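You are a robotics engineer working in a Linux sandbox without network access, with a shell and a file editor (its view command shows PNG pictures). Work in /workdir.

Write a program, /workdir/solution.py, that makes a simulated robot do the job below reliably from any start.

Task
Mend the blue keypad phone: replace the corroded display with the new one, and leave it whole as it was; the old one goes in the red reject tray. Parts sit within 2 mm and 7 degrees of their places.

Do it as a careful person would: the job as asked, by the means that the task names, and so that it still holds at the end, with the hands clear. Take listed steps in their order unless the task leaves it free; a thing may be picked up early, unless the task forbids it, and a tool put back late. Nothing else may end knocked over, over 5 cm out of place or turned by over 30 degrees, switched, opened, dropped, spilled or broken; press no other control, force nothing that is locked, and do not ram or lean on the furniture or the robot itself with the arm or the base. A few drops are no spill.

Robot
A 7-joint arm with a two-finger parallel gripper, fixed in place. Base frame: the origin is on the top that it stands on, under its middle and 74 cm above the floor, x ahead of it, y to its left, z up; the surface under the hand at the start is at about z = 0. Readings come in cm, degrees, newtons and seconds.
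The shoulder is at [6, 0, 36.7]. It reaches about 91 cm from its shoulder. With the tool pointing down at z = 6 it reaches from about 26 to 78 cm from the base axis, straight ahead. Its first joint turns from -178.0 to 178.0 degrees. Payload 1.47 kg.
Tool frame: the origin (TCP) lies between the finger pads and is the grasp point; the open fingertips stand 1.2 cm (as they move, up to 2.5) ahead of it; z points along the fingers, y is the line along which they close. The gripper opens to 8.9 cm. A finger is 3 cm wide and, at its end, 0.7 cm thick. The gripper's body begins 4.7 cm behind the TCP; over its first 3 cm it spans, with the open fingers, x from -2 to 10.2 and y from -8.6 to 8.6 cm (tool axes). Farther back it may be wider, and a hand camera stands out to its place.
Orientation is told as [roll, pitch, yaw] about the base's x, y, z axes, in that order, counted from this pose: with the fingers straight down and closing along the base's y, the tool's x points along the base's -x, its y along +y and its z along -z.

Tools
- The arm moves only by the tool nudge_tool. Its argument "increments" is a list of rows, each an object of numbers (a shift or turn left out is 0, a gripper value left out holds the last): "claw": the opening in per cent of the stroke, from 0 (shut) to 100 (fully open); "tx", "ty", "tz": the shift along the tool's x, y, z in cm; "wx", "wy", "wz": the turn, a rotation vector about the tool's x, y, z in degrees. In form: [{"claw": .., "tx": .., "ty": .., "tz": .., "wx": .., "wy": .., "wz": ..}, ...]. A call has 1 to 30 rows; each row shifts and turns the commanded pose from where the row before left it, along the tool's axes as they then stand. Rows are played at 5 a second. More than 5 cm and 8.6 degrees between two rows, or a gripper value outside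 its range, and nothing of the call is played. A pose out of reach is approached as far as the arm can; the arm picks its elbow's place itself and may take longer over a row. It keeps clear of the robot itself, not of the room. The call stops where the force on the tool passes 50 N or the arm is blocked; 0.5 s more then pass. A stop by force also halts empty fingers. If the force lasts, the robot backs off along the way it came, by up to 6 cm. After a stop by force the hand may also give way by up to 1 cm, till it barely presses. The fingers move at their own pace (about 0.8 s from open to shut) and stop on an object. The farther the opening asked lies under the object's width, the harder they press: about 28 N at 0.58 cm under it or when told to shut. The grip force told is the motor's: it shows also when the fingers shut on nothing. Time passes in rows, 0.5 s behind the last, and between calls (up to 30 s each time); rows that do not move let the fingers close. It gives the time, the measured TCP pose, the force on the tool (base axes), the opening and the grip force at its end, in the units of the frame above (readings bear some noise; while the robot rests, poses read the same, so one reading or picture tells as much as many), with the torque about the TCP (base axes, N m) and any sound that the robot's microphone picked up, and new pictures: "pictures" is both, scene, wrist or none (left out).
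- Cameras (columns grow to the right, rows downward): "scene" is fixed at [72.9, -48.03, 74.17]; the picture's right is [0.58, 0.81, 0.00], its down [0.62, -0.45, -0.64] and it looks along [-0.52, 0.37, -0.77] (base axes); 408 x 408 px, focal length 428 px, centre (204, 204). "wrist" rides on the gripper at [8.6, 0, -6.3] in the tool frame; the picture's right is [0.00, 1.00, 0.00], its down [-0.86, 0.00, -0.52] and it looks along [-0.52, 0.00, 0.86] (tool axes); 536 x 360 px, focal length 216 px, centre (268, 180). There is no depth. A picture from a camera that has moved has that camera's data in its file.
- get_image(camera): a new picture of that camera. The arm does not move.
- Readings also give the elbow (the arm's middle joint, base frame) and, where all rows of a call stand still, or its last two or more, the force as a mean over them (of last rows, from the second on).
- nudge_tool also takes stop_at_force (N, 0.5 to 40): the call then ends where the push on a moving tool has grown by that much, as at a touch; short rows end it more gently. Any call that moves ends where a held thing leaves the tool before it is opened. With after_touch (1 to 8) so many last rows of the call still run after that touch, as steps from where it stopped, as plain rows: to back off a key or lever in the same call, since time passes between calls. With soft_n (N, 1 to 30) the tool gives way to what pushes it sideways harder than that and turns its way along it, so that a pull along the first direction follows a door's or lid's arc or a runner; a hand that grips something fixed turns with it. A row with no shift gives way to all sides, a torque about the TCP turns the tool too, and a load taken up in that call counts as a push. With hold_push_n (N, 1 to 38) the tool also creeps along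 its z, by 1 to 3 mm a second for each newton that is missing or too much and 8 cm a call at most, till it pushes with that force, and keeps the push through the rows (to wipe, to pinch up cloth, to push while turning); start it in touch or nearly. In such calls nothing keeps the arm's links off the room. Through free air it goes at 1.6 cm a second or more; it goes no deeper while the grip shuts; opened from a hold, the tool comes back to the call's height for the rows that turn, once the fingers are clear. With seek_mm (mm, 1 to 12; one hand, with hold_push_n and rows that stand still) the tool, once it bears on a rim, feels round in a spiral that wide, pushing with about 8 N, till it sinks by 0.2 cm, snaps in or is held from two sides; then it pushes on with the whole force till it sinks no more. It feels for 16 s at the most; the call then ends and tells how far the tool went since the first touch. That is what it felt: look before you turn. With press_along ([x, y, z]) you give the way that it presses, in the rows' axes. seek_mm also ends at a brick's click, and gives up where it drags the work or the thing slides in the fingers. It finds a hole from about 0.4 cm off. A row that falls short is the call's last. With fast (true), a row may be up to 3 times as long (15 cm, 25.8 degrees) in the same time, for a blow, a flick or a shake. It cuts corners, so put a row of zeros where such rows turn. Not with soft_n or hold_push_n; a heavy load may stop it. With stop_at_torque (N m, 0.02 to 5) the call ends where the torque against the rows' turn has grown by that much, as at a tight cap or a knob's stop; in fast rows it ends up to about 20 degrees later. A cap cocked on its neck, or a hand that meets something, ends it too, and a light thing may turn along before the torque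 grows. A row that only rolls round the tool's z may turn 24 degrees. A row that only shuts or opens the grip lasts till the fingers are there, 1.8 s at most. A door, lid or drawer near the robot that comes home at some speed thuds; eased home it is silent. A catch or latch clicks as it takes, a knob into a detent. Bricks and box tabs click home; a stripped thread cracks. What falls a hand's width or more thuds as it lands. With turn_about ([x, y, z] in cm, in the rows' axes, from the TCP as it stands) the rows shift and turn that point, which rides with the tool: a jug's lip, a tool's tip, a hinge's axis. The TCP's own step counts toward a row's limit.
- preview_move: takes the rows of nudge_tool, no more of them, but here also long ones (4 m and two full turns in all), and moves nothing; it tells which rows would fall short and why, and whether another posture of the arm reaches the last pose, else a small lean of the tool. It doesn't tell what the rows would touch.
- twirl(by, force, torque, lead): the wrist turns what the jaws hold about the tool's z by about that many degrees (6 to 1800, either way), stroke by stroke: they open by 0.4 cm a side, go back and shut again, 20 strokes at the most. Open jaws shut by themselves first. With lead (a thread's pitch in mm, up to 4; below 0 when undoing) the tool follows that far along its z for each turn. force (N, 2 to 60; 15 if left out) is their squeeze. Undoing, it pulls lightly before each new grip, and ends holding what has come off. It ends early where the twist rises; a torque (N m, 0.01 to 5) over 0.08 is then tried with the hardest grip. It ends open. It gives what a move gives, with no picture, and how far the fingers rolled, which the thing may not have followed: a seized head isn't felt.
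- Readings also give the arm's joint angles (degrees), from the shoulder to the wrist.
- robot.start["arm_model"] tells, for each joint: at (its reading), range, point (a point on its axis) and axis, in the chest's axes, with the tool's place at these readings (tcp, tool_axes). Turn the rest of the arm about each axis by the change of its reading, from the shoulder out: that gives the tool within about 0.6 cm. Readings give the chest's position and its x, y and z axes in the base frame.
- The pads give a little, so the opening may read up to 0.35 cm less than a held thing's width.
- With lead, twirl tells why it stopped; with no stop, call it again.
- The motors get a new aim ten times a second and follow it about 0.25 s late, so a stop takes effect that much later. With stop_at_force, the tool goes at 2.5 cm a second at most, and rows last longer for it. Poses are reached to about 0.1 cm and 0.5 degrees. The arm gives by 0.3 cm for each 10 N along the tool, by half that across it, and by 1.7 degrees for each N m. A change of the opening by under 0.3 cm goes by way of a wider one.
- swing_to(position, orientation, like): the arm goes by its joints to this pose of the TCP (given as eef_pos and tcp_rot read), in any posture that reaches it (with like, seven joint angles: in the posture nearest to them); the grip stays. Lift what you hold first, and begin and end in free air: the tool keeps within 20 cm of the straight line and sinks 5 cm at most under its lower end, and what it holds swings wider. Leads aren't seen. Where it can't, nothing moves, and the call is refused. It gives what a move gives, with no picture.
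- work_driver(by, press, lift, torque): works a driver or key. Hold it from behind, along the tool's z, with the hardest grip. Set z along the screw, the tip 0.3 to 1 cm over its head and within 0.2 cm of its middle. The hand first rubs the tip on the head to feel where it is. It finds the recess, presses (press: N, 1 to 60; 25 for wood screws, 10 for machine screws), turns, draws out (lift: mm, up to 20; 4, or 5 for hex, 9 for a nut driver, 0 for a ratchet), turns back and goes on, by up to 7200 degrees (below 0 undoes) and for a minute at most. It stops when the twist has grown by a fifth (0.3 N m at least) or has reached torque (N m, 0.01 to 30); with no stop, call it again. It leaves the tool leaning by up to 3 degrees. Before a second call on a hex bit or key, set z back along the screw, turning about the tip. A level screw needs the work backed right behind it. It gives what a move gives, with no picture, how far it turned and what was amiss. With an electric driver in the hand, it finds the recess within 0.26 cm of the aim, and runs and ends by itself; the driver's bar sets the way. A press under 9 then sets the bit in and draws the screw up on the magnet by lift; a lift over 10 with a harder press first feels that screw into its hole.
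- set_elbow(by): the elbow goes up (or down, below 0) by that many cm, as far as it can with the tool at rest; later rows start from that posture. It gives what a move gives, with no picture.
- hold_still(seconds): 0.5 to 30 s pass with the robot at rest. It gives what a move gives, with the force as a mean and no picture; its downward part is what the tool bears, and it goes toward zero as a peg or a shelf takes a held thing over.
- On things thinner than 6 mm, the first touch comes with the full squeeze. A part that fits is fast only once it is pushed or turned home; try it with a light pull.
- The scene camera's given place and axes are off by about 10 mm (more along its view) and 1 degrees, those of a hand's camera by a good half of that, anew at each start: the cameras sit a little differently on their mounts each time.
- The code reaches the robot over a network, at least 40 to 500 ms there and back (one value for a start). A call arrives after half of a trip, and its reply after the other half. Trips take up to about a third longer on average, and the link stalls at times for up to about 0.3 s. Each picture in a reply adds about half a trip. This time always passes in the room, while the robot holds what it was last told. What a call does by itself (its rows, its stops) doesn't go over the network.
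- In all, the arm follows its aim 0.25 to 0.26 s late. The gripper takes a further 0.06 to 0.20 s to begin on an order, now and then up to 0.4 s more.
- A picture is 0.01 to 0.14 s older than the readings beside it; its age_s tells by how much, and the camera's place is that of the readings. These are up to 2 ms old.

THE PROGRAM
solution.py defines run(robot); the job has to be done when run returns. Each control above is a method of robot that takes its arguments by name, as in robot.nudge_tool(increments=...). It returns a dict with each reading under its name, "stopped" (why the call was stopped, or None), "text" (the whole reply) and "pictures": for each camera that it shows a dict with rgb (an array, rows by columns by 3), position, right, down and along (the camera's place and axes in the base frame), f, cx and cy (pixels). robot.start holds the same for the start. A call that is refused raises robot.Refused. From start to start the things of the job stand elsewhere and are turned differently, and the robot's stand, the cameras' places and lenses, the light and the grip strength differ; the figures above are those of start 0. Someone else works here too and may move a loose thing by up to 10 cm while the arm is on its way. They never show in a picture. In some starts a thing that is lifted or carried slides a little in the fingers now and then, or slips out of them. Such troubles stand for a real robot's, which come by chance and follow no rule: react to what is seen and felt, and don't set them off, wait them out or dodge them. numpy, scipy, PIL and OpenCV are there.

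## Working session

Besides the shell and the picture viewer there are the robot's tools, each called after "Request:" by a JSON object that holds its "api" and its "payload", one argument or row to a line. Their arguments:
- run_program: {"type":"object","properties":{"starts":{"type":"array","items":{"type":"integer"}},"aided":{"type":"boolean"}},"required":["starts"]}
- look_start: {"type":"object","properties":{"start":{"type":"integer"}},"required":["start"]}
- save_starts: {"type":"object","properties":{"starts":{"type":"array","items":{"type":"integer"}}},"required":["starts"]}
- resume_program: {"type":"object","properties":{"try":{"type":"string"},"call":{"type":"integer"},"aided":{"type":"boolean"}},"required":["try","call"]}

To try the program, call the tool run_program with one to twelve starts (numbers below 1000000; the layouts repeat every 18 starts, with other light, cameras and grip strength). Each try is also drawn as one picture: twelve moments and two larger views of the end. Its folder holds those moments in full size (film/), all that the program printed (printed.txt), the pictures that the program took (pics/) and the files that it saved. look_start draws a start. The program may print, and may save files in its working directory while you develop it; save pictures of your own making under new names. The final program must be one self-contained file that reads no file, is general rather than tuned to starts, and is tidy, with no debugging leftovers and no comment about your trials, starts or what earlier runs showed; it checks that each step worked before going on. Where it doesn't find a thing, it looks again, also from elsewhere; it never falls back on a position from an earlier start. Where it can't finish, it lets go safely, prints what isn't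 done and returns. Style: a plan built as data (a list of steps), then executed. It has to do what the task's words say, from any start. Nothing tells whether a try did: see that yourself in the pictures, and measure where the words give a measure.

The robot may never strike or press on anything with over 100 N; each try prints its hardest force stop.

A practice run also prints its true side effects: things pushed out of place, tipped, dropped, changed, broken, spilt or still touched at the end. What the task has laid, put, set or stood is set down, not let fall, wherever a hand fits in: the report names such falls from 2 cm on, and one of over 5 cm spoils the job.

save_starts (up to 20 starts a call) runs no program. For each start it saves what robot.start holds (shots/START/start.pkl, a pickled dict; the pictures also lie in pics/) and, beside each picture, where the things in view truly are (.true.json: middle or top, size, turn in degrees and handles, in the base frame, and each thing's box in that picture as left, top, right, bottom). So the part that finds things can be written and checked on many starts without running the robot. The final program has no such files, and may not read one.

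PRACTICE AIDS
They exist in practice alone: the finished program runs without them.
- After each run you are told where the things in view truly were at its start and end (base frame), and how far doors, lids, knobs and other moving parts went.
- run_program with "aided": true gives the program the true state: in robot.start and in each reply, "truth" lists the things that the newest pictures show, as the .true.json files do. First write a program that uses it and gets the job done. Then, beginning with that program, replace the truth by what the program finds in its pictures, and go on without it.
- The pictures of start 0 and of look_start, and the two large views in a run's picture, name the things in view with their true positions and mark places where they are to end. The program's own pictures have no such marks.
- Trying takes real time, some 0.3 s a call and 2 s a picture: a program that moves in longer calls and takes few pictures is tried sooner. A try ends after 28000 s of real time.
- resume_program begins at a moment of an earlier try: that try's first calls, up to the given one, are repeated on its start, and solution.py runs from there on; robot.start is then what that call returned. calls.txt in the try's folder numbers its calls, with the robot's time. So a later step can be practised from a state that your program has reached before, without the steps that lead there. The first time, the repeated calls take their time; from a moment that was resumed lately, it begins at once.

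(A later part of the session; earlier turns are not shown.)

Request:
{"api": "run_program", "payload": {
  "starts": [16,4],
  "aided": true
}}

```text
start 16: the program ran to its end; ended at 434 s after 299 calls; force stops 0; side effects: none; picture: runs/051_start16/film.png
truly, at the start (base frame, cm): new display middle [56.5, 7.8, 1.6], turned -32.0 degrees; phone fascia middle [35.0, 10.0, 2.2], turned 0.0 degrees; grey inner housing middle [35.0, 10.0, 2.7], turned 0.0 degrees; blue battery cover middle [35.0, 10.0, 3.7], turned 0.0 degrees; tray top [16.5, 14.2, 0.4], turned 15.0 degrees; leaflet middle [35.0, 32.4, 13.3], turned 0.0 degrees; small parts board middle [56.5, 7.8, 0.7], turned -32.0 degrees; red reject tray middle [16.5, 14.2, 1.0], turned 15.0 degrees
truly, at the end (base frame, cm): keypad middle [37.6, 10.0, 2.2], turned 0.0 degrees; new display middle [56.5, 7.8, 1.6], turned -32.0 degrees; red circuit board middle [31.2, 3.2, 0.6], turned 0.0 degrees; round speaker middle [27.3, 3.2, 0.8], turned 12.0 degrees; purple keypad-phone battery middle [47.3, -2.0, 1.7], turned 0.0 degrees; phone fascia middle [35.0, 10.0, 2.2], turned 0.0 degrees; grey inner housing middle [45.5, -2.0, 0.9], turned 0.0 degrees; blue battery cover middle [29.1, -2.7, 0.4], turned 0.0 degrees; corroded display middle [32.0, 10.0, 2.2], turned 0.0 degrees; tray top [16.5, 14.2, 0.4], turned 15.0 degrees; red reject tray middle [16.5, 14.2, 1.0], turned 15.0 degrees; small parts board middle [56.5, 7.8, 0.7], turned -32.0 degrees; leaflet middle [35.0, 32.4, 13.3], turned 0.0 degrees
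Done: find the phone.
Done: measure the phone and the room around it.
Done: find the new display.
Done: find the reject tray.
Done: t.
DRAG cover -90 4 3 (-1.06 -5.74 0.93 yaw 2.4 tilt 14.3) -> (-1.05 -5.73 0.91 yaw 2.5 tilt 13.9)
Done: t.
DRAG cover -45 4 3 (-1.04 -5.74 0.90 yaw 2.4 tilt 13.8) -> (-1.02 -5.73 0.91 yaw 2.4 tilt 13.9)
Done: t.
DRAG cover -90 3 3 (-1.03 -5.73 0.91 yaw 2.4 tilt 14.0) -> (-1.02 -5.74 0.91 yaw 2.3 tilt 13.9)
Done: t.
Trying again: there is no way to take hold of the battery cover.
Done: take off the battery cover.
Done: take out the inner housing with the battery.
Done: t.
DRAG board 0 5 3 (0.09 -5.19 0.95 yaw -0.1 tilt 24.6) -> (0.80 -5.47 0.68 yaw -0.2 tilt 17.6)
Done: t.
DRAG board 180 5 3 (0.79 -5.49 0.68 yaw -0.2 tilt 17.3) -> (-3.91 -6.75 0.45 yaw -0.1 tilt 12.0)
Done: t.
DRAG board -90 2 3 (-3.89 -6.71 0.47 yaw -0.1 tilt 12.1) -> (-3.89 -6.72 0.45 yaw -0.1 tilt 12.0)
Done: t.

start 4: the program ran to its end; ended at 138 s after 98 calls; force stops 0; side effects: none; picture: runs/051_start4/film.png
truly, at the start (base frame, cm): new display middle [7.0, -16.1, 1.6], turned 178.0 degrees; phone fascia middle [25.0, -10.0, 2.2], turned 180.0 degrees; grey inner housing middle [25.0, -10.0, 2.7], turned 180.0 degrees; blue battery cover middle [25.0, -10.0, 3.7], turned 180.0 degrees; tray top [49.4, -13.5, 0.4], turned 162.0 degrees
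truly, at the end (base frame, cm): new display middle [7.0, -16.1, 1.6], turned 178.0 degrees; purple keypad-phone battery middle [23.2, -10.0, 3.6], turned 180.0 degrees; phone fascia middle [25.0, -10.0, 2.2], turned 180.0 degrees; grey inner housing middle [25.0, -10.0, 2.7], turned 180.0 degrees; blue battery cover middle [25.8, -5.5, 2.0], turned 176.0 degrees; tray top [49.4, -13.5, 0.4], turned 162.0 degrees; red reject tray middle [49.4, -13.5, 1.0], turned 162.0 degrees; leaflet middle [25.7, -32.0, 13.3], turned 178.0 degrees; small parts board middle [7.0, -16.1, 0.7], turned 178.0 degrees
Done: find the phone.
Done: measure the phone and the room around it.
Done: find the new display.
Done: find the reject tray.
Done: t.
Traceback (most recent call last):
  File "solution.py", line 1715, in run
    try: _run(Spy(robot))
         ~~~~^^^^^^^^^^^^
  File "solution.py", line 1635, in run
    mender.perform(step)
    ~~~~~~~~~~~~~~^^^^^^
  File "solution.py", line 1604, in perform
    return step.action(self, *step.arguments)
           ~~~~~~~~~~~^^^^^^^^^^^^^^^^^^^^^^^
  File "solution.py", line 1727, in _dragtest
    assert m.travel(raised(tool, 5)); arm.set_opening(0)
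           ~~~~~~~~^^^^^^^^^^^^^^^^^
AssertionError
```

```bash
cd /workdir; ls; ls runs | tail -20; wc -l src/*.py; cat dev/build.sh
```

```text
a.png
b.png
dev
final.py
m_2.png
m_scene.png
m_wrist.png
pics
runs
shots
solution.py
src
start0
047_start101
047_start103
047_start104
047_start109
047_start124
047_start126
047_start40
047_start45
048_start0
048_start11
048_start16
049_start0
049_start11
049_start16
050_start0
050_start11
050_start16
050_start4
051_start16
051_start4
  184 src/p1.py
  285 src/p2.py
  298 src/p3.py
  339 src/p4.py
  534 src/p5.py
 1640 total
#!/bin/bash
cd /workdir; cat src/p[1-5].py > final.py
if [ "$1" = final ]; then cp final.py solution.py; else cat final.py dev/wrap.py "$@" > solution.py; fi
python -c "import ast;ast.parse(open('solution.py').read())" && wc -l final.py
```

```bash
cd /workdir; cat src/p1*.py src/p2*.py
```

```text
"""Mend the blue keypad phone: swap its corroded display for the new one and close it again.

Lengths are in cm, angles in degrees and forces in newtons.  Poses are 4 x 4 matrices in the
robot's base frame.  The frame of a thing lies in the middle of its underside, with x along it.
"""
import contextlib
import itertools
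from collections import namedtuple

import cv2
import numpy as np
from scipy.optimize import least_squares
from scipy.spatial.transform import Rotation

RANDOM = np.random.default_rng(1)


class Trouble(Exception):
    """Something that keeps a step from being done."""


class Slip(Trouble):
    """The held part has left the fingers."""


class Lost(Trouble):
    """A thing was not found, wherever it was looked for."""


# ---------------------------------------------------------------- poses

def twist(vector):
    """Pose(s) from a shift and a rotation vector."""
    vector = np.asarray(vector, float)
    result = np.zeros(vector.shape[:-1] + (4, 4))
    result[..., :3, :3] = Rotation.from_rotvec(vector[..., 3:], degrees=True).as_matrix()
    result[..., :3, 3] = vector[..., :3]
    result[..., 3, 3] = 1
    return result


def pose(x=0.0, y=0.0, z=0.0, roll=0.0, pitch=0.0, yaw=0.0):
    return twist([x, y, z, roll, pitch, yaw])


def inverse(frame):
    return np.linalg.inv(frame)


def offset(origin, frame):
    """Shift and rotation vector that lead from origin to frame, in origin's axes."""
    step = inverse(origin) @ frame
    return np.r_[step[:3, 3], Rotation.from_matrix(step[:3, :3]).as_rotvec(degrees=True)]


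def place(frame, points):
    """Points given in a frame (or in many frames), seen from outside it."""
    return points @ np.swapaxes(frame[..., :3, :3], -1, -2) + frame[..., None, :3, 3]


def raised(frame, height):
    return pose(z=height) @ frame


def heading(frame):
    return np.degrees(np.arctan2(frame[1, 0], frame[0, 0]))


def tilt(frame):
    return np.degrees(np.arccos(min(1.0, abs(frame[2, 2]))))


def levelled(frame, height=0.0):
    return pose(frame[0, 3], frame[1, 3], height, yaw=heading(frame))


def distance(first, second):
    return np.linalg.norm(first[:3, 3] - second[:3, 3])


# ---------------------------------------------------------------- what the things look like

# A block's top shows its colour.  Its outline is "sharp" (good for measuring), "faint" or None.
Block = namedtuple("Block", "colour x y z outline corner", defaults=("sharp", 0.0))


def spaced(low, high, step):
    """Middles of equal cells, about one step long, between low and high."""
    count = max(1, int(round((high - low) / step)))
    return low + (np.arange(count) + 0.5) * (high - low) / count


def rim(block, step):
    """Points along the outline of a block, each with its outward direction."""
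    (x0, x1), (y0, y1), corner = block.x, block.y, block.corner
    if 2 * corner >= x1 - x0 - 1e-6:
        angles = np.radians(np.arange(0, 360, 45))
        return [((x0 + x1) / 2 + corner * c, (y0 + y1) / 2 + corner * s, c, s)
                for c, s in zip(np.cos(angles), np.sin(angles))]
    cut = max(corner, 0.15)
    along = spaced(x0 + cut, x1 - cut, step) if x1 - x0 > 2 * cut else []
    across = spaced(y0 + cut, y1 - cut, 0.7 * step) if y1 - y0 > 2 * cut else []
    return ([(x, y, 0, side) for x in along for y, side in ((y0, -1), (y1, 1))]
            + [(x, y, side, 0) for y in across for x, side in ((x0, -1), (x1, 1))])


class Shape:
    """A thing made of blocks: coloured spots and edges to see it by, and solids to keep clear of."""

    def __init__(self, blocks, clue, step, solids=None, frame=np.eye(4)):
        self.clue, self.frame = clue, frame
        self.solids = np.array([block[1:4] for block in solids or blocks if block.z[1] > block.z[0]])
        spots, colours, edges = [], [], []
        for index, block in enumerate(blocks):
            grain = step / 2 if block.colour == clue and np.ptp(block.x) < 2 * step else step
            for x, y in itertools.product(spaced(*block.x, grain), spaced(*block.y, grain)):
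                covered = any(b.x[0] - 0.1 < x < b.x[1] + 0.1 and b.y[0] - 0.1 < y < b.y[1] + 0.1
                              for b in blocks[index + 1:])
                if block.colour and not covered:
                    spots.append((x, y, block.z[1]))
                    colours.append(block.colour)
            for x, y, out_x, out_y in rim(block, 0.7 * step) if block.outline else []:
                wall, sharp = block.z[1] - block.z[0], block.outline == "sharp"
                edges.append((x, y, block.z[1], out_x, out_y, -wall, sharp, index))
                if wall:
                    edges.append((x, y, block.z[0], out_x, out_y, wall, sharp, index))
        edges = np.array(edges)
        self.spots, self.colours = place(frame, np.array(spots)), np.array(colours)
        self.edges = place(frame, edges[:, :3])
        self.outward = np.c_[edges[:, 3:5], np.zeros(len(edges))] @ frame[:3, :3].T
        self.along = np.cross(frame[:3, 2], self.outward)
        self.wall = edges[:, 5]
        self.sharp = edges[:, 6] > 0
        self.block = edges[:, 7]


def span(first, second):
    return min(first, second), max(first, second)


def slots(height):
    return [Block(None, (x - 0.07, x + 0.07), (-0.65, 0.65), (height, height), "faint")
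            for x in (-4.7, -4.3, -3.9, -3.5, -3.1)]


CORNERS = list(itertools.product((-1, 1), repeat=2))
PLATE = Block("dark", (-9, 9), (-5, 5), (0, 0.7), corner=0.6)
SCREWS = [Block(None, span(7.82 * a, 8.4 * a), span(3.82 * b, 4.4 * b), (0.83, 0.83), corner=0.29)
          for a, b in CORNERS]
GUIDES = [Block("amber", span(x0 * a, x1 * a), span(y0 * b, y1 * b), (1.76, 1.76))
          for x0, x1, y0, y1 in ((6.21, 6.66, 1.12, 2.75), (4.53, 6.16, 2.78, 3.25)) for a, b in CORNERS]
FASCIA = Block(None, (-6.1, 6.1), (-2.7, 2.7), (0.8, 2.0), None)
KEYPAD = Block(None, (0.3, 4.9), (-2.1, 2.1), (2.0, 2.5), None)
PINS = [Block(None, (x - 0.15, x + 0.15), (y - 0.15, y + 0.15), (2.0, 2.8), None)
        for x, y in ((-0.3, 1.7), (5.3, -1.3))]
LID = Block("blue", (-6.1, 6.1), (-2.7, 2.7), (0.07, 0.7), corner=0.8)
TAB = Block("orange", (1.39, 2.14), (-1.03, 1.03), (0.47, 0.47))

PHONE = Shape([PLATE] + SCREWS + [LID._replace(z=(3.37, 4.0))], "blue", 1.0,
              [PLATE, FASCIA, KEYPAD] + PINS + [guide._replace(z=(0.8, 1.8)) for guide in GUIDES])
COVER = Shape([LID, Block("light", (0.7, 3.2), (-0.15, 0.15), (0.8, 0.8), "faint")] + slots(0.8), "blue", 0.8)
HOUSING = Shape([Block("grey", (-6.1, 6.1), (-2.7, 2.7), (-0.1, 1.34), corner=0.8),
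                 Block(None, (-0.9, -0.06), (-1.9, 1.9), (1.4, 1.9), None),
                 Block("purple", (-0.06, 4.5), (-1.9, 1.9), (1.4, 1.87))] + slots(1.4), "purple", 0.8)
BOARD = Shape([Block("red", (-5.5, 5.7), (-2.25, 2.25), (0, 0.04)),
               Block("light", (-2.2, 0.2), (-1.9, 0.7), (0.32, 0.32)),
               Block("light", (1.1, 3.7), (0.06, 1.75), (0.26, 0.26)),
               Block(None, (-4.7, -2.9), (-0.9, 0.9), (0.1, 0.6), None),
               Block("dark", (-4.2, -3.4), (-0.4, 0.4), (0.6, 0.6), None)], "red", 0.7)
OLD_DISPLAY = Shape([Block("stained", (-2.2, 2.2), (-1.9, 1.9), (-0.03, 0.41)), TAB], "orange", 0.5)
NEW_DISPLAY = Shape([Block("light", (-2.2, 2.2), (-1.9, 1.9), (-0.03, 0.41)), TAB], "orange", 0.5)
STAND = Shape([Block("light", (-3.5, 3.5), (-3.0, 3.0), (0, 0.5)),
               Block("light", (-1.6, 1.6), (-1.2, 1.2), (0.5, 1.1))], "light", 1.0)
TRAY = Shape([Block("red", (-6, 6), (-4.5, 4.5), (0, 2.0), corner=1.0)], "red", 1.0,
             [Block(None, (-6, 6), (-4.5, 4.5), (0, 0.4))]
             + [Block(None, span(5.6 * a, 6 * a), (-4.5, 4.5), (0, 2.0)) for a in (-1, 1)]
             + [Block(None, (-6, 6), span(4.1 * a, 4.5 * a), (0, 2.0)) for a in (-1, 1)])
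LEAFLET = Shape([Block("table", (-21, 21), (-3, 0), (0, 0), None),
                 Block("paper", (-21, 21), (0.1, 9.7), (0, 0), "faint"),
                 Block("dark", (-14.5, -5.3), (3.3, 6.7), (0, 0), None),
                 Block("blue", (-13.5, -6.7), (5.5, 7.7), (0, 0), None),
                 Block("dark", (4.0, 16.3), (1.4, 8.2), (0, 0)),
                 Block("blue", (5.9, 14.3), (2.9, 6.7), (0, 0))], "blue", 1.2,
                [Block(None, (-21, 21), (0, 30.5), (-8, 0))], pose(roll=61))


# ---------------------------------------------------------------- seeing

# Ranges of log(red / green), log(blue / green) and log brightness, counted from the table top's,
# then the width of the fade beyond them and the weight of that colour as evidence.
PALETTE = {
    "table": ((-0.03, 0.05), (-0.07, 0.04), (-0.9, 0.3), 0.04, 1.0),
    "paper": ((-0.09, 0.0), (0.06, 0.19), (-0.45, 0.7), 0.04, 1.0),
    "light": ((-0.1, 0.0), (0.06, 0.22), (-0.8, 0.7), 0.06, 1.0),
    "grey": ((-0.12, -0.03), (0.12, 0.26), (-0.95, 0.1), 0.06, 1.0),
    "dark": ((-0.18, 0.0), (0.12, 0.4), (-3.0, -0.85), 0.1, 1.0),
    "blue": ((-0.6, -0.26), (0.45, 0.9), (-1.7, 0.1), 0.12, 1.5),
    "purple": ((0.03, 0.5), (0.3, 1.0), (-1.7, 0.1), 0.1, 2.0),
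    "red": ((0.4, 1.5), (-0.15, 0.25), (-1.9, 0.1), 0.15, 1.5),
    "orange": ((0.27, 0.6), (-1.4, -0.15), (-1.2, 0.3), 0.1, 3.0),
    "rust": ((0.14, 0.4), (-0.35, -0.05), (-1.5, -0.4), 0.06, 1.0),
    "verdigris": ((-0.55, -0.18), (-0.08, 0.16), (-1.4, -0.1), 0.06, 1.0),
}
TABLE_TONE = np.array([0.08, -0.2, 5.15])
FAINT_EDGE = 0.035
REACH = 85


def tones(rgb):
    logs = np.log(rgb + 8.0)
    return np.dstack([logs[..., 0] - logs[..., 1], logs[..., 2] - logs[..., 1], logs.mean(axis=2)])


def sample(image, pixels, method=cv2.INTER_LINEAR):
    """Values of an image at a 2-D array of pixel places; zero outside it."""
    return cv2.remap(image, (pixels - 0.5).astype(np.float32), None, method)


class Camera:
    """What has been learnt about a camera: the error of its given pose and the table's tone in it."""

    def __init__(self):
        self.error = np.eye(4)
        self.table = TABLE_TONE.copy()


class View:
    """One picture, with the maps that poses are judged by."""

    def __init__(self, picture, camera):
        self.camera = camera
        self.given = np.eye(4)
        self.given[:3, :3] = Rotation.from_matrix(
            np.array([picture[axis] for axis in ("right", "down", "along")]).T).as_matrix()
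        self.given[:3, 3] = picture["position"]
        self.focal, self.centre = picture["f"], np.array([picture["cx"], picture["cy"]])
        self.rgb = cv2.GaussianBlur(np.asarray(picture["rgb"], np.float32), (0, 0), 0.6)
        self.tones = tones(self.rgb)
        self.open = np.ones(self.rgb.shape[:2], np.float32)
        self.maps = {}

    @property
    def frame(self):
        return self.given @ self.camera.error

    def project(self, points, frame=np.eye(4), eye=None):
        seen = place(inverse(self.frame if eye is None else eye) @ frame, points)
        return np.where(seen[..., 2:] > 0.5,
                        self.centre + self.focal * seen[..., :2] / np.maximum(seen[..., 2:], 0.5), -99.0)

    def lift(self, pixels, height):
        """Points at the given heights that show at these pixels; nan where there are none."""
        rays = np.c_[(pixels - self.centre) / self.focal, np.ones(len(pixels))] @ self.frame[:3, :3].T
        reach = (height - self.frame[2, 3]) / np.where(rays[:, 2] < -0.05, rays[:, 2], np.nan)
        return self.frame[:3, 3] + rays * reach[:, None]

    def hide(self, corners, margin):
        """Leave out the part of the picture that a convex body covers."""
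        seen = place(inverse(self.frame), corners)
        ahead, behind = seen[seen[:, 2] > 0.5, None], seen[seen[:, 2] <= 0.5]
        if not len(ahead):
            return
        cuts = ahead + (behind - ahead) * ((0.5 - ahead[..., 2]) / (behind - ahead)[..., 2])[..., None]
        seen = np.concatenate([ahead[:, 0], cuts.reshape(-1, 3)])
        hull = cv2.convexHull(np.round(self.centre + self.focal * seen[:, :2] / seen[:, 2:]).astype(np.int32))
        cv2.fillConvexPoly(self.open, hull, 0)
        cv2.polylines(self.open, [hull], True, 0, 2 * margin + 1)
        self.maps.clear()

    def learn_table(self, phone):
        """Take the table's tone from a ring around the phone's fixture."""
        ring = np.array([(x, y, 0) for x, y, _, _ in rim(PLATE._replace(x=(-12, 12), y=(-8, 8)), 0.5)])
        pixels = self.project(ring, phone)
        found = sample(self.tones, pixels[None])[0]
        found = found[self.shows(pixels) & (np.abs(found - TABLE_TONE) < [0.2, 0.25, 1.0]).all(axis=1)]
        if len(found) > 20:
            self.camera.table = np.median(found, axis=0)
            self.maps.clear()

    def shows(self, pixels):
        return sample(self.open, pixels[None])[0] > 0.99

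    def reference(self):
        """Tone of the table top in this picture, whose exposure may differ from the last one's."""
        if "reference" not in self.maps:
            alike = np.abs(self.tones[..., :2] - self.camera.table[:2]).max(axis=2) < 0.04
            level = np.percentile(self.tones[alike, 2], 65) if alike.mean() > 0.03 else self.camera.table[2]
            self.maps["reference"] = np.r_[self.camera.table[:2], level].astype(np.float32)
        return self.maps["reference"]

    def share(self, colour):
        """From 0 to 1, how well each pixel matches a colour."""
        if colour == "stained":
            stains = np.maximum(self.share("rust"), self.share("verdigris"))
            return cv2.dilate(cv2.blur(stains, (2, 2)), np.ones((7, 7)))
        *ranges, fade, _ = PALETTE[colour]
        low, high = np.array(ranges, np.float32).T + self.reference()
        beyond = np.maximum(low - self.tones, self.tones - high) * np.float32([1, 1, 0.3])
        return np.clip(1 - beyond.max(axis=2) / fade, 0, 1)

    def evidence(self, colour, blur):
        """From -1 to 1, how much each pixel speaks for a colour; 0 where the hand is in the way."""
        if (colour, blur) not in self.maps:
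            self.maps[colour, blur] = cv2.GaussianBlur((2 * self.share(colour) - 1) * self.open, (0, 0), blur)
        return self.maps[colour, blur]

    def contrast(self, blur):
        """Products of the picture's gradients (xx, xy, yy), which give the contrast across any line."""
        if blur not in self.maps:
            smooth = cv2.GaussianBlur(self.rgb, (0, 0), blur) * (1 + blur) / np.exp(self.reference()[2]) / 2
            down, right = np.gradient(smooth, axis=(0, 1))
            products = np.dstack([(a * b).mean(axis=2) for a, b in ((right, right), (right, down), (down, down))])
            self.maps[blur] = np.where(self.open[..., None] > 0, products,
                                       np.float32([1, 0, 1]) * FAINT_EDGE ** 2).astype(np.float32)
        return self.maps[blur]


def visible_edges(shape, frame, view):
    """Indices of the edge points that a view shows, with their pixels and the edges' normals there."""
    pixels = view.project(shape.edges, frame)
    run = view.project(shape.edges + 0.05 * shape.along, frame) - pixels
    normals = run[:, ::-1] * [1, -1] / np.maximum(np.linalg.norm(run, axis=1, keepdims=True), 1e-9)
    other_end = view.project(shape.edges + shape.wall[:, None] * shape.frame[:3, 2], frame)
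    wall_pixels = np.abs(((other_end - pixels) * normals).sum(axis=1))
    facing = ((place(inverse(frame), view.frame[None, :3, 3]) - shape.edges) * shape.outward).sum(axis=1) > 0
    seen = (shape.wall <= 0) | (facing & (wall_pixels > 3.5))
    index = np.flatnonzero(seen & view.shows(pixels + 3 * normals) & view.shows(pixels - 3 * normals))
    return index, pixels[index], normals[index]


def colour_score(shape, frames, view, blur):
    pixels = view.project(shape.spots, frames)
    total, weights = 0.0, 0.0
    for colour in np.unique(shape.colours):
        chosen = shape.colours == colour
        weight = PALETTE[colour][-1] if colour in PALETTE else 1.0
        total = total + weight * sample(view.evidence(colour, blur), pixels[:, chosen]).sum(axis=1)
        weights += weight * chosen.sum()
    return total / weights


def edge_score(shape, frames, view, blur):
    """Mean contrast, from 0 to 1, across the edges; the first frame decides which of them show."""
    index, _, normals = visible_edges(shape, frames[0], view)
    if len(index) < 8:
        return np.zeros(len(frames))
    products = sample(view.contrast(blur), view.project(shape.edges[index], frames))
    mix = np.c_[normals[:, 0] ** 2, 2 * normals[:, 0] * normals[:, 1], normals[:, 1] ** 2]
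    strength = np.sqrt(np.maximum((products * mix).sum(axis=2), 0))
    return (strength / (strength + FAINT_EDGE)).mean(axis=1)


def match(shape, frames, views, blur):
    """How well a shape in each of these poses explains the views: about 1 if it is there, 0 if not."""
    return np.mean([0.5 * colour_score(shape, frames, view, blur) + edge_score(shape, frames, view, blur)
                    for view in views], axis=0)


def climb(shape, start, views, spread, rounds=8, count=250):
    """Random search around a pose, narrowing round by round."""
    best, cover = np.zeros(6), np.diag(np.square(spread))
    for blur in np.geomspace(3.0, 0.8, 3).repeat(rounds // 3 + 1)[-rounds:]:
        trials = RANDOM.multivariate_normal(best, cover, count)
        trials[0] = best
        scores = match(shape, start @ twist(trials), views, blur) - 0.002 * np.square(trials / spread).sum(axis=1)
        elite = trials[np.argsort(-scores)[:count // 12]]
        best = elite[:count // 25].mean(axis=0)
        cover = 0.8 * (elite - best).T @ (elite - best) / len(elite) + 0.15 * cover
    return start @ twist(best)


def measure_edges(shape, frame, view, reach):
    """Edge points of the shape, with the places and normals of the picture's edges next to them."""
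    index, pixels, normals = visible_edges(shape, frame, view)
    keep = shape.sharp[index]
    index, pixels, normals = index[keep], pixels[keep], normals[keep]
    if not len(index):
        return index, pixels, normals
    steps = np.arange(-reach - 1, reach + 1.01, 0.25)
    lines = pixels[:, None] + steps[:, None] * normals[:, None]
    sideways = (normals[:, ::-1] * [1, -1])[:, None]
    profile = np.mean([sample(view.rgb, lines + s * sideways, cv2.INTER_CUBIC) for s in (-1.5, 0, 1.5)], axis=0)
    slope = np.linalg.norm(profile[:, 4:] - profile[:, :-4], axis=2) / np.exp(view.reference()[2])
    before, middle, after, steps = slope[:, :-2], slope[:, 1:-1], slope[:, 2:], steps[3:-3]
    merit = np.where((middle >= before) & (middle > after), middle * np.exp(-np.square(steps / reach)), 0)
    row, peak = np.arange(len(index)), merit.argmax(axis=1)
    bend = np.minimum((before - 2 * middle + after)[row, peak], -1e-9)
    shift = steps[peak] + 0.125 * np.clip((before - after)[row, peak] / bend, -1, 1)
    keep = merit[row, peak] > FAINT_EDGE
    return index[keep], (pixels + shift[:, None] * normals)[keep], normals[keep]


def edge_errors(shape, frame, view, measured, eye=None):
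    index, pixels, normals = measured
    return ((view.project(shape.edges[index], frame, eye) - pixels) * normals).sum(axis=1)


def polish(shape, frame, views, prior, spread):
    """Least-squares fit of the edges, held to a prior pose as firmly as its spread says."""
    for reach in (2.5, 2.0, 1.5):
        measured = [measure_edges(shape, frame, view, reach) for view in views]

        def errors(step):
            trial = frame @ twist(step)
            misses = np.concatenate([edge_errors(shape, trial, *pair) for pair in zip(views, measured)])
            return np.r_[misses / np.sqrt(np.hypot(misses, 0.5) / 0.5), offset(prior, trial) / spread]

        frame = frame @ twist(least_squares(errors, np.zeros(6), x_scale=[1, 1, 1, 10, 10, 10], max_nfev=8).x)
    return frame


def quality(shape, frame, views):
    return match(shape, frame[None], views, 0.8)[0]


def track(shape, start, views, spread):
    """Pose of a shape that should be near the given one, and how well it matches there."""
    frame = polish(shape, climb(shape, start, views, np.array(spread)), views, start, np.array(spread))
    return frame, quality(shape, frame, views)


def guesses(shape, view, heights, count=4000):
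    """Level poses, turned at random, that put the shape's telling colour where the view has it."""
    _, blobs = cv2.connectedComponents((view.evidence(shape.clue, 0.8) > 0.2).astype(np.uint8))
    rows, columns = np.nonzero(blobs)
    if not len(rows):
        return np.zeros((0, 4, 4))
    odds = np.bincount(blobs.ravel())[blobs[rows, columns]] ** -0.5
    chosen = RANDOM.choice(len(rows), count, p=odds / odds.sum())
    frames = twist(np.outer(RANDOM.uniform(-180, 180, count), [0, 0, 0, 0, 0, 1]))
    arms = np.einsum("kij,kj->ki", frames[:, :3, :3], RANDOM.choice(shape.spots[shape.colours == shape.clue], count))
    levels = RANDOM.choice(heights, count) + arms[:, 2]
    frames[:, :3, 3] = view.lift(np.c_[columns[chosen], rows[chosen]] + 0.5, levels) - arms
    return frames[np.hypot(frames[:, 0, 3], frames[:, 1, 3]) < REACH]


def search(shape, view, heights, spread, count=3):
    """Likely poses of a shape anywhere in a view, best first, each with its quality."""
    trials, found = guesses(shape, view, heights), []
    if not len(trials):
        return found
    trials = trials[np.argsort(-colour_score(shape, trials, view, 2.0))[:150]].repeat(12, axis=0)
    trials = trials @ twist(RANDOM.normal(size=(len(trials), 6)) * spread)
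    trials = trials[np.argsort(-colour_score(shape, trials, view, 1.5))]
    while len(trials) and len(found) < count:
        first = trials[0]
        found.append(track(shape, first, [view], spread))
        near = np.linalg.norm(trials[:, :2, 3] - first[:2, 3], axis=1) < np.ptp(shape.spots[:, 1])
        trials = trials[~near | (trials[:, :3, 0] @ first[:3, 0] < 0.7)]
    return sorted(found, key=lambda result: -result[1])


def calibrate(views, phone):
    """Fit the camera's error and the phone's pose to views from several sides; gives the pose."""
    camera, slack = views[0].camera, np.array([0.6, 0.6, 0.6, 0.8, 0.8, 0.8])
    frames = [track(PHONE, phone, [view], (0.8, 0.8, 0.5, 1, 1, 2))[0] for view in views]
    for _ in range(3):
        measured = [measure_edges(PHONE, frame, view, 1.5) for frame, view in zip(frames, views)]

        def errors(step):
            error, trial = camera.error @ twist(step[:6]), phone @ pose(step[6], step[7], yaw=step[8])
            misses = [edge_errors(PHONE, trial, view, edges, view.given @ error)
                      for view, edges in zip(views, measured)]
            return np.concatenate([*misses, 0.3 * offset(np.eye(4), error) / slack])

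        step = least_squares(errors, np.zeros(9), loss="soft_l1", f_scale=0.4).x
        camera.error, phone = camera.error @ twist(step[:6]), phone @ pose(step[6], step[7], yaw=step[8])
        frames = [phone] * len(views)
    return phone
```

```bash
cd /workdir; cat src/p3*.py
```

```text
# ---------------------------------------------------------------- the hand, its reach and its room

STROKE = 8.9
SHOULDER = np.array([6.0, 0.0, 36.7])
DOWN = pose(roll=180)
SINK = np.array([0, 0, -1.0])
HAND = [((-2.2, 2.2), (-4.8, 4.8), (-8, -4.7)), ((-3.2, 3.2), (-4.8, 4.8), (-14, -8)),      # palm
        ((-5.2, -2), (-1.9, 1.9), (-13.2, -7.7)), ((-1, 1), (-5.9, 5.9), (-16.2, -14)),    # fittings
        ((7, 10.6), (-1.6, 1.6), (-9.3, -5.5)), ((3, 8), (-0.7, 0.7), (-12.5, -7.7)),      # camera
        ((-4.2, 4.2), (-1.8, 1.8), (-30, -12)), ((-1.8, 1.8), (-4.2, 4.2), (-30, -12))]    # wrist
FINGER = [(1.5, 0.7, 0, 1.2), (1.5, 1.3, 1.2, 3.7), (1.2, 2.7, 3.7, 4.8), (1.2, 4.1, 4.8, 8.5)]
PLATFORM = np.array([(-13.2, 13.2), (-12.2, 21.4), (6.5, 10)])
PEDESTAL = [PLATFORM, ((-9, 9), (-9, 9), (0, 6.5)), ((0, 12), (-6, 6), (10, 45))]
Boxes = namedtuple("Boxes", "centres axes halves")


def fingertip(width):
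    """How far the fingertips stand ahead of the TCP at this opening."""
    return np.interp(width, [0, 2.67, 4.01, 4.87, 5.81, 7.1, STROKE], [2.43, 2.5, 2.42, 2.33, 2.15, 1.85, 1.22])


def fingers(width):
    tip, gap = fingertip(width), width / 2
    return [((-half, half), span(side * gap, side * (gap + thickness)), (tip - back, tip - front))
            for side in (-1, 1) for half, thickness, front, back in FINGER]


def corners(extent):
    return np.array(list(itertools.product(*extent)), float)


def boxes(frames, extents, margin=0.0):
    """The boxes that these extents make in each of the frames."""
    frames, extents = np.reshape(frames, (-1, 4, 4)), np.asarray(extents, float)
    return Boxes(place(frames, extents.mean(axis=2)).reshape(-1, 3),
                 frames[:, :3, :3].repeat(len(extents), axis=0),
                 np.tile(np.ptp(extents, axis=2) / 2 + margin, (len(frames), 1)))


def collides(frames, extents, obstacles, margin=0.0):
    """For each frame, whether a box that rides on it meets an obstacle (separating axis test)."""
    riders = boxes(frames, extents, margin)
    sizes = [np.einsum("kij,kj->ki", np.abs(group.axes), group.halves) for group in (riders, obstacles)]
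    gaps = obstacles.centres - riders.centres[:, None]
    i, j = np.nonzero((np.abs(gaps) < sizes[0][:, None] + sizes[1]).all(axis=2))
    own, other = riders.axes[i].swapaxes(1, 2), obstacles.axes[j].swapaxes(1, 2)
    axes = np.concatenate([own, other, np.cross(own[:, :, None], other[:, None]).reshape(-1, 9, 3)], axis=1)
    depth = (np.abs(axes @ riders.axes[i]) @ riders.halves[i][..., None]
             + np.abs(axes @ obstacles.axes[j]) @ obstacles.halves[j][..., None]
             - np.abs(axes @ gaps[i, j][..., None]))
    hit = np.zeros(len(riders.centres), bool)
    hit[i[(depth > -1e-9).all(axis=(1, 2))]] = True
    return hit.reshape(-1, len(extents)).any(axis=1)


def in_reach(frames):
    """Whether the arm can fold enough for each tool pose, without its elbow sticking far out behind."""
    upper_arm, forearm, hand, wrist_offset = 29.8, 35.1, 24.7, 7.6
    axis = frames[:, :3, 2]
    wrist = frames[:, :3, 3] - hand * axis - SHOULDER
    aside = wrist - axis * (wrist * axis).sum(axis=1, keepdims=True)
    wrist -= wrist_offset * aside / np.linalg.norm(aside, axis=1, keepdims=True)
    gap = np.linalg.norm(wrist, axis=1)
    bend = np.arccos(np.clip((upper_arm ** 2 + gap ** 2 - forearm ** 2) / (2 * upper_arm * gap), -1, 1))
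    overhang = -upper_arm * np.cos(np.arcsin(wrist[:, 2] / gap) + bend)
    return (gap > 14.1) & (gap < 61) & (overhang < 12) & (np.abs(polar(frames)[:, 5]) < 168)


# ---------------------------------------------------------------- ways for the hand

def polar(frames):
    """Bearing, radius and height about the first joint, two leans, and the camera's turn from outward."""
    x, y = frames[..., 0, 3] - SHOULDER[0], frames[..., 1, 3] - SHOULDER[1]
    bearing = np.degrees(np.arctan2(y, x))[..., None]
    turns = Rotation.from_matrix((twist(bearing * [0, 0, 0, 0, 0, -1]) @ frames @ DOWN)[..., :3, :3])
    return np.concatenate([bearing, np.stack([np.hypot(x, y), frames[..., 2, 3]], axis=-1),
                           turns.as_euler("XYZ", degrees=True)], axis=-1)


def from_polar(stations):
    swing = Rotation.from_rotvec(stations[..., :1] * [0, 0, 1], degrees=True)
    points = swing.apply(stations[..., [1, 0, 2]] * [1, 0, 1]) + SHOULDER * [1, 1, 0]
    turns = swing * Rotation.from_euler("XYZ", stations[..., 3:], degrees=True)
    return twist(np.concatenate([points, turns.as_rotvec(degrees=True)], axis=-1)) @ DOWN


def effort(first, second):
    """Length of the way between polar stations, with four degrees counting as a centimetre."""
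    change = second - first
    arc = np.radians(change[..., 0]) * np.maximum(first[..., 1], second[..., 1])
    turn = np.linalg.norm(change[..., 3:] + change[..., :1] * [0, 0, 1], axis=-1)
    return np.maximum(np.hypot(arc, np.hypot(change[..., 1], change[..., 2])), turn / 4)


def steps(first, second):
    """Closely spaced stations that lead from the first one to the second."""
    return np.linspace(first, second, int(1.25 * effort(first, second)) + 2)[1:]


def legs(stations):
    return [from_polar(steps(*ends)) for ends in zip(stations, stations[1:]) if effort(*ends) > 0.01]


def plain_routes(first, last, rise):
    """Routes between two stations: the direct one first, then higher and farther from the base."""
    routes = {}
    for lift, radius in itertools.product((-50, 0, rise / 2, rise), (0, 20, 23, 27, 33)):
        level = max(first[2], last[2]) + lift
        out, back = (np.r_[end[0], max(end[1], radius), max(end[2], level), end[3:]] for end in (first, last))
        for turn in ([], [np.r_[out[:3], back[3:]]], [np.r_[back[:3], out[3:]]]):
            stations = np.array([first, out, *turn, back, last])
            routes[stations.tobytes()] = stations
    return sorted(routes.values(), key=lambda route: effort(route[:-1], route[1:]).sum() + 3 * route[:, 2].max())


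def winding_route(first, last, rise, is_free):
    """A route through a narrow place, or None: trees grow at random from both ends until they meet."""
    low = np.minimum(first, last) - [20, 6, 0, 12, 12, 120]
    high = np.maximum(first, last) + [20, 8, rise, 12, 12, 120]
    trees, stride = ([[first]], [[last]]), [10, 2, 1 + rise / 4, 8, 8, 30]

    def grow(tree, aim):
        branch = tree[np.argmin(effort(np.array([branch[-1] for branch in tree]), aim))]
        stations = steps(branch[-1], aim)
        count = np.argmin([*is_free(stations), False])
        if count:
            tree.append([*branch, stations[count - 1]])
        return count > 0, count == len(stations)

    for turn in range(500):
        own, other = trees if turn % 2 else trees[::-1]
        scatter = RANDOM.normal(size=(12, 6)) * stride * RANDOM.choice((1, 1, 5))
        aims = np.clip(own[RANDOM.integers(len(own))][-1] + scatter, low, high)
        if grow(own, aims[np.argmax(is_free(aims))])[0] and grow(other, own[-1][-1])[1]:
            route, rest = [first], trees[0][-1][1:] + trees[1][-1][-2::-1]
            while rest:
                skip = max(i for i, stop in enumerate(rest) if i == 0 or is_free(steps(route[-1], stop)).all())
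                route, rest = route + [rest[skip]], rest[skip + 1:]
            return route
    return None


def line(start, goal, step):
    """Evenly spaced poses on the straight line from start to goal."""
    change = offset(start, goal)
    count = int(max(np.linalg.norm(change[:3]) / step, np.linalg.norm(change[3:]) / 4)) + 1
    return start @ twist(np.outer(np.arange(1, count + 1) / count, change))


def thinned(start, frames, step, turn):
    """As few of the frames as keep every step and turn within these limits."""
    kept = [start]
    for frame, following in zip(frames, frames[1:]):
        change = offset(kept[-1], following)
        if np.linalg.norm(change[:3]) > step or np.linalg.norm(change[3:]) > turn:
            kept.append(frame)
    return kept[1:] + [frames[-1]]


# ---------------------------------------------------------------- the robot

class Arm:
    """The robot's controls in terms of poses, with its latest readings."""

    def __init__(self, robot):
        self.robot = robot
        self.wrist, self.scene = Camera(), Camera()
        self.latches = 0
        self.read(robot.start)

    def listen(self, reply):
        """Keep count of the latches: one that takes snaps, one that lets go pops."""
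        self.latches += sum(row.count("snap") - row.count("pop")
                            for row in reply["text"].splitlines() if row.startswith("heard"))
        return reply

    def read(self, reply):
        turn = Rotation.from_euler("xyz", reply["tcp_rot"], degrees=True).as_rotvec(degrees=True)
        self.pose = twist(np.r_[reply["eef_pos"], turn]) @ pose(pitch=180)
        self.width, self.joints, self.elbow_height = reply["width"], np.array(reply["joint angles"]), reply["elbow"][2]
        self.listen(reply)

    def rows(self, frames):
        return [dict(zip(("tx", "ty", "tz", "wx", "wy", "wz"), map(float, offset(before, after))))
                for before, after in zip([self.pose, *frames], frames)]

    def play(self, rows, **options):
        """Play rows; tells whether they were stopped."""
        for first in range(0, len(rows), 30):
            reply = self.robot.nudge_tool(increments=rows[first:first + 30], **options)
            self.read(reply)
            if reply["stopped"]:
                if "left the tool" in reply["stopped"]:
                    raise Slip("the part slipped out of the fingers")
                return True
        return False

    def follow(self, frames):
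        if self.play(self.rows(frames)) or distance(self.pose, frames[-1]) > 0.8:
            raise Trouble("the hand did not get where it was sent")

    def move(self, goal, step=1.0):
        self.follow(line(self.pose, goal, step))

    def drive(self, way, step):
        """Follow the legs of a route, with a short rest at each corner so that it is not cut, and the elbow high."""
        frames = [self.pose]
        for leg in way:
            frames += thinned(frames[-1], leg, step, 7.7) + [leg[-1]]
        for first in range(1, len(frames) - 1, 7):
            self.follow(frames[first:-1][:7])
            if self.elbow_height < 52:
                self.lift_elbow()

    def can_drive(self, way):
        for coarseness in (1, 1.5, 2.5, 4):
            frames = [self.pose]
            for leg in way:
                frames += thinned(frames[-1], leg, 4 * coarseness, 15 * coarseness)
            if len(frames) <= 30:
                return "would fall short" not in self.listen(self.robot.preview_move(increments=self.rows(frames)))
        return False

    def feel(self, goal, direction, beyond, force=2.5):
        """Go to a pose and a little beyond, slowly at the end, until a touch; tells whether one came."""
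        near, far = (pose(*(length * np.asarray(direction))) @ goal for length in (-0.5, beyond))
        if (near[:3, 3] - self.pose[:3, 3]) @ direction > 0:
            frames = [*line(self.pose, near, 0.45), *line(near, far, 0.1)]
        else:
            frames = line(self.pose, far, 0.1)
        return self.play(self.rows(frames), stop_at_force=force)

    def reach_in(self, goal):
        """Go along the tool's axis to just the depth of a goal; tells whether a touch came first."""
        touched = self.feel(goal, goal[:3, 2], -0.1)
        for _ in range(4):
            gap = -float(offset(goal, self.pose)[2])
            if touched or not 0.03 < abs(gap) < 0.5:
                break
            touched = self.play([{"tz": gap / 2}] * 2, stop_at_force=2.5)
        return touched

    def shift(self, vector):
        """The row for a shift that is given in the base frame."""
        return dict(zip(("tx", "ty", "tz"), map(float, vector @ self.pose[:3, :3])))

    def sink(self, depth, force=2.5):
        """Go straight down in steps so small that the hand keeps its line; tells whether it touched."""
        return self.play([self.shift(0.1 * SINK)] * round(depth / 0.1), stop_at_force=force)

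    def line_up(self, goal, held):
        """Dip to a goal for the held part from just above, until the part is right on it."""
        self.move(raised(goal @ inverse(held), 0.3))
        touched = self.sink(0.3)
        for _ in range(6):
            miss = goal[:3, 3] - (self.pose @ held)[:3, 3]
            if touched or np.hypot(*miss[:2]) < 0.035:
                return
            touched = self.play([self.shift(miss * [0.6, 0.6, 1] - 0.3 * SINK)] + [self.shift(0.1 * SINK)] * 3,
                                stop_at_force=2.5)

    def is_wound(self):
        """Whether elbow or wrist have wandered far out of the arm's upright plane."""
        return np.abs(self.joints[[2, 4]]).max() > 40

    def lift_elbow(self):
        """Bring them nearer to it, with the tool at rest."""
        if self.is_wound():
            self.read(self.robot.set_elbow(by=15))

    def straighten(self, goal):
        """Swing them back into it, with the tool ending at a goal; tells whether the arm could."""
        bearing, *_, turn = polar(goal)
        angles = Rotation.from_matrix((goal @ pose(pitch=180))[:3, :3]).as_euler("xyz", degrees=True)
        with contextlib.suppress(self.robot.Refused):
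            self.read(self.robot.swing_to(position=goal[:3, 3].tolist(), orientation=angles.tolist(),
                                          like=[float(bearing), 0, 0, 160, 0, 20, -float(turn)]))
        return distance(self.pose, goal) < 1 and not self.is_wound()

    def set_opening(self, width, push=0.0):
        """Open or shut the fingers, after a push of that length along them."""
        self.play([{"tz": push}] * (push > 0) + [{"claw": float(np.clip(100 * width / STROKE, 0, 100))}] * 2)

    def picture(self, name):
        reply = self.listen(self.robot.get_image(camera=name))
        return View(reply["pictures"][name], getattr(self, name))

    def mask(self, view):
        """Leave the fingers and the robot's own platform out of a view of the wrist camera."""
        view.hide(corners(PLATFORM + [-0.8, 0.8]), 2)
        for extent in fingers(self.width):
            view.hide(place(self.pose, corners(extent)), 4)
        return view

    def look(self):
        return self.mask(self.picture("wrist"))
```

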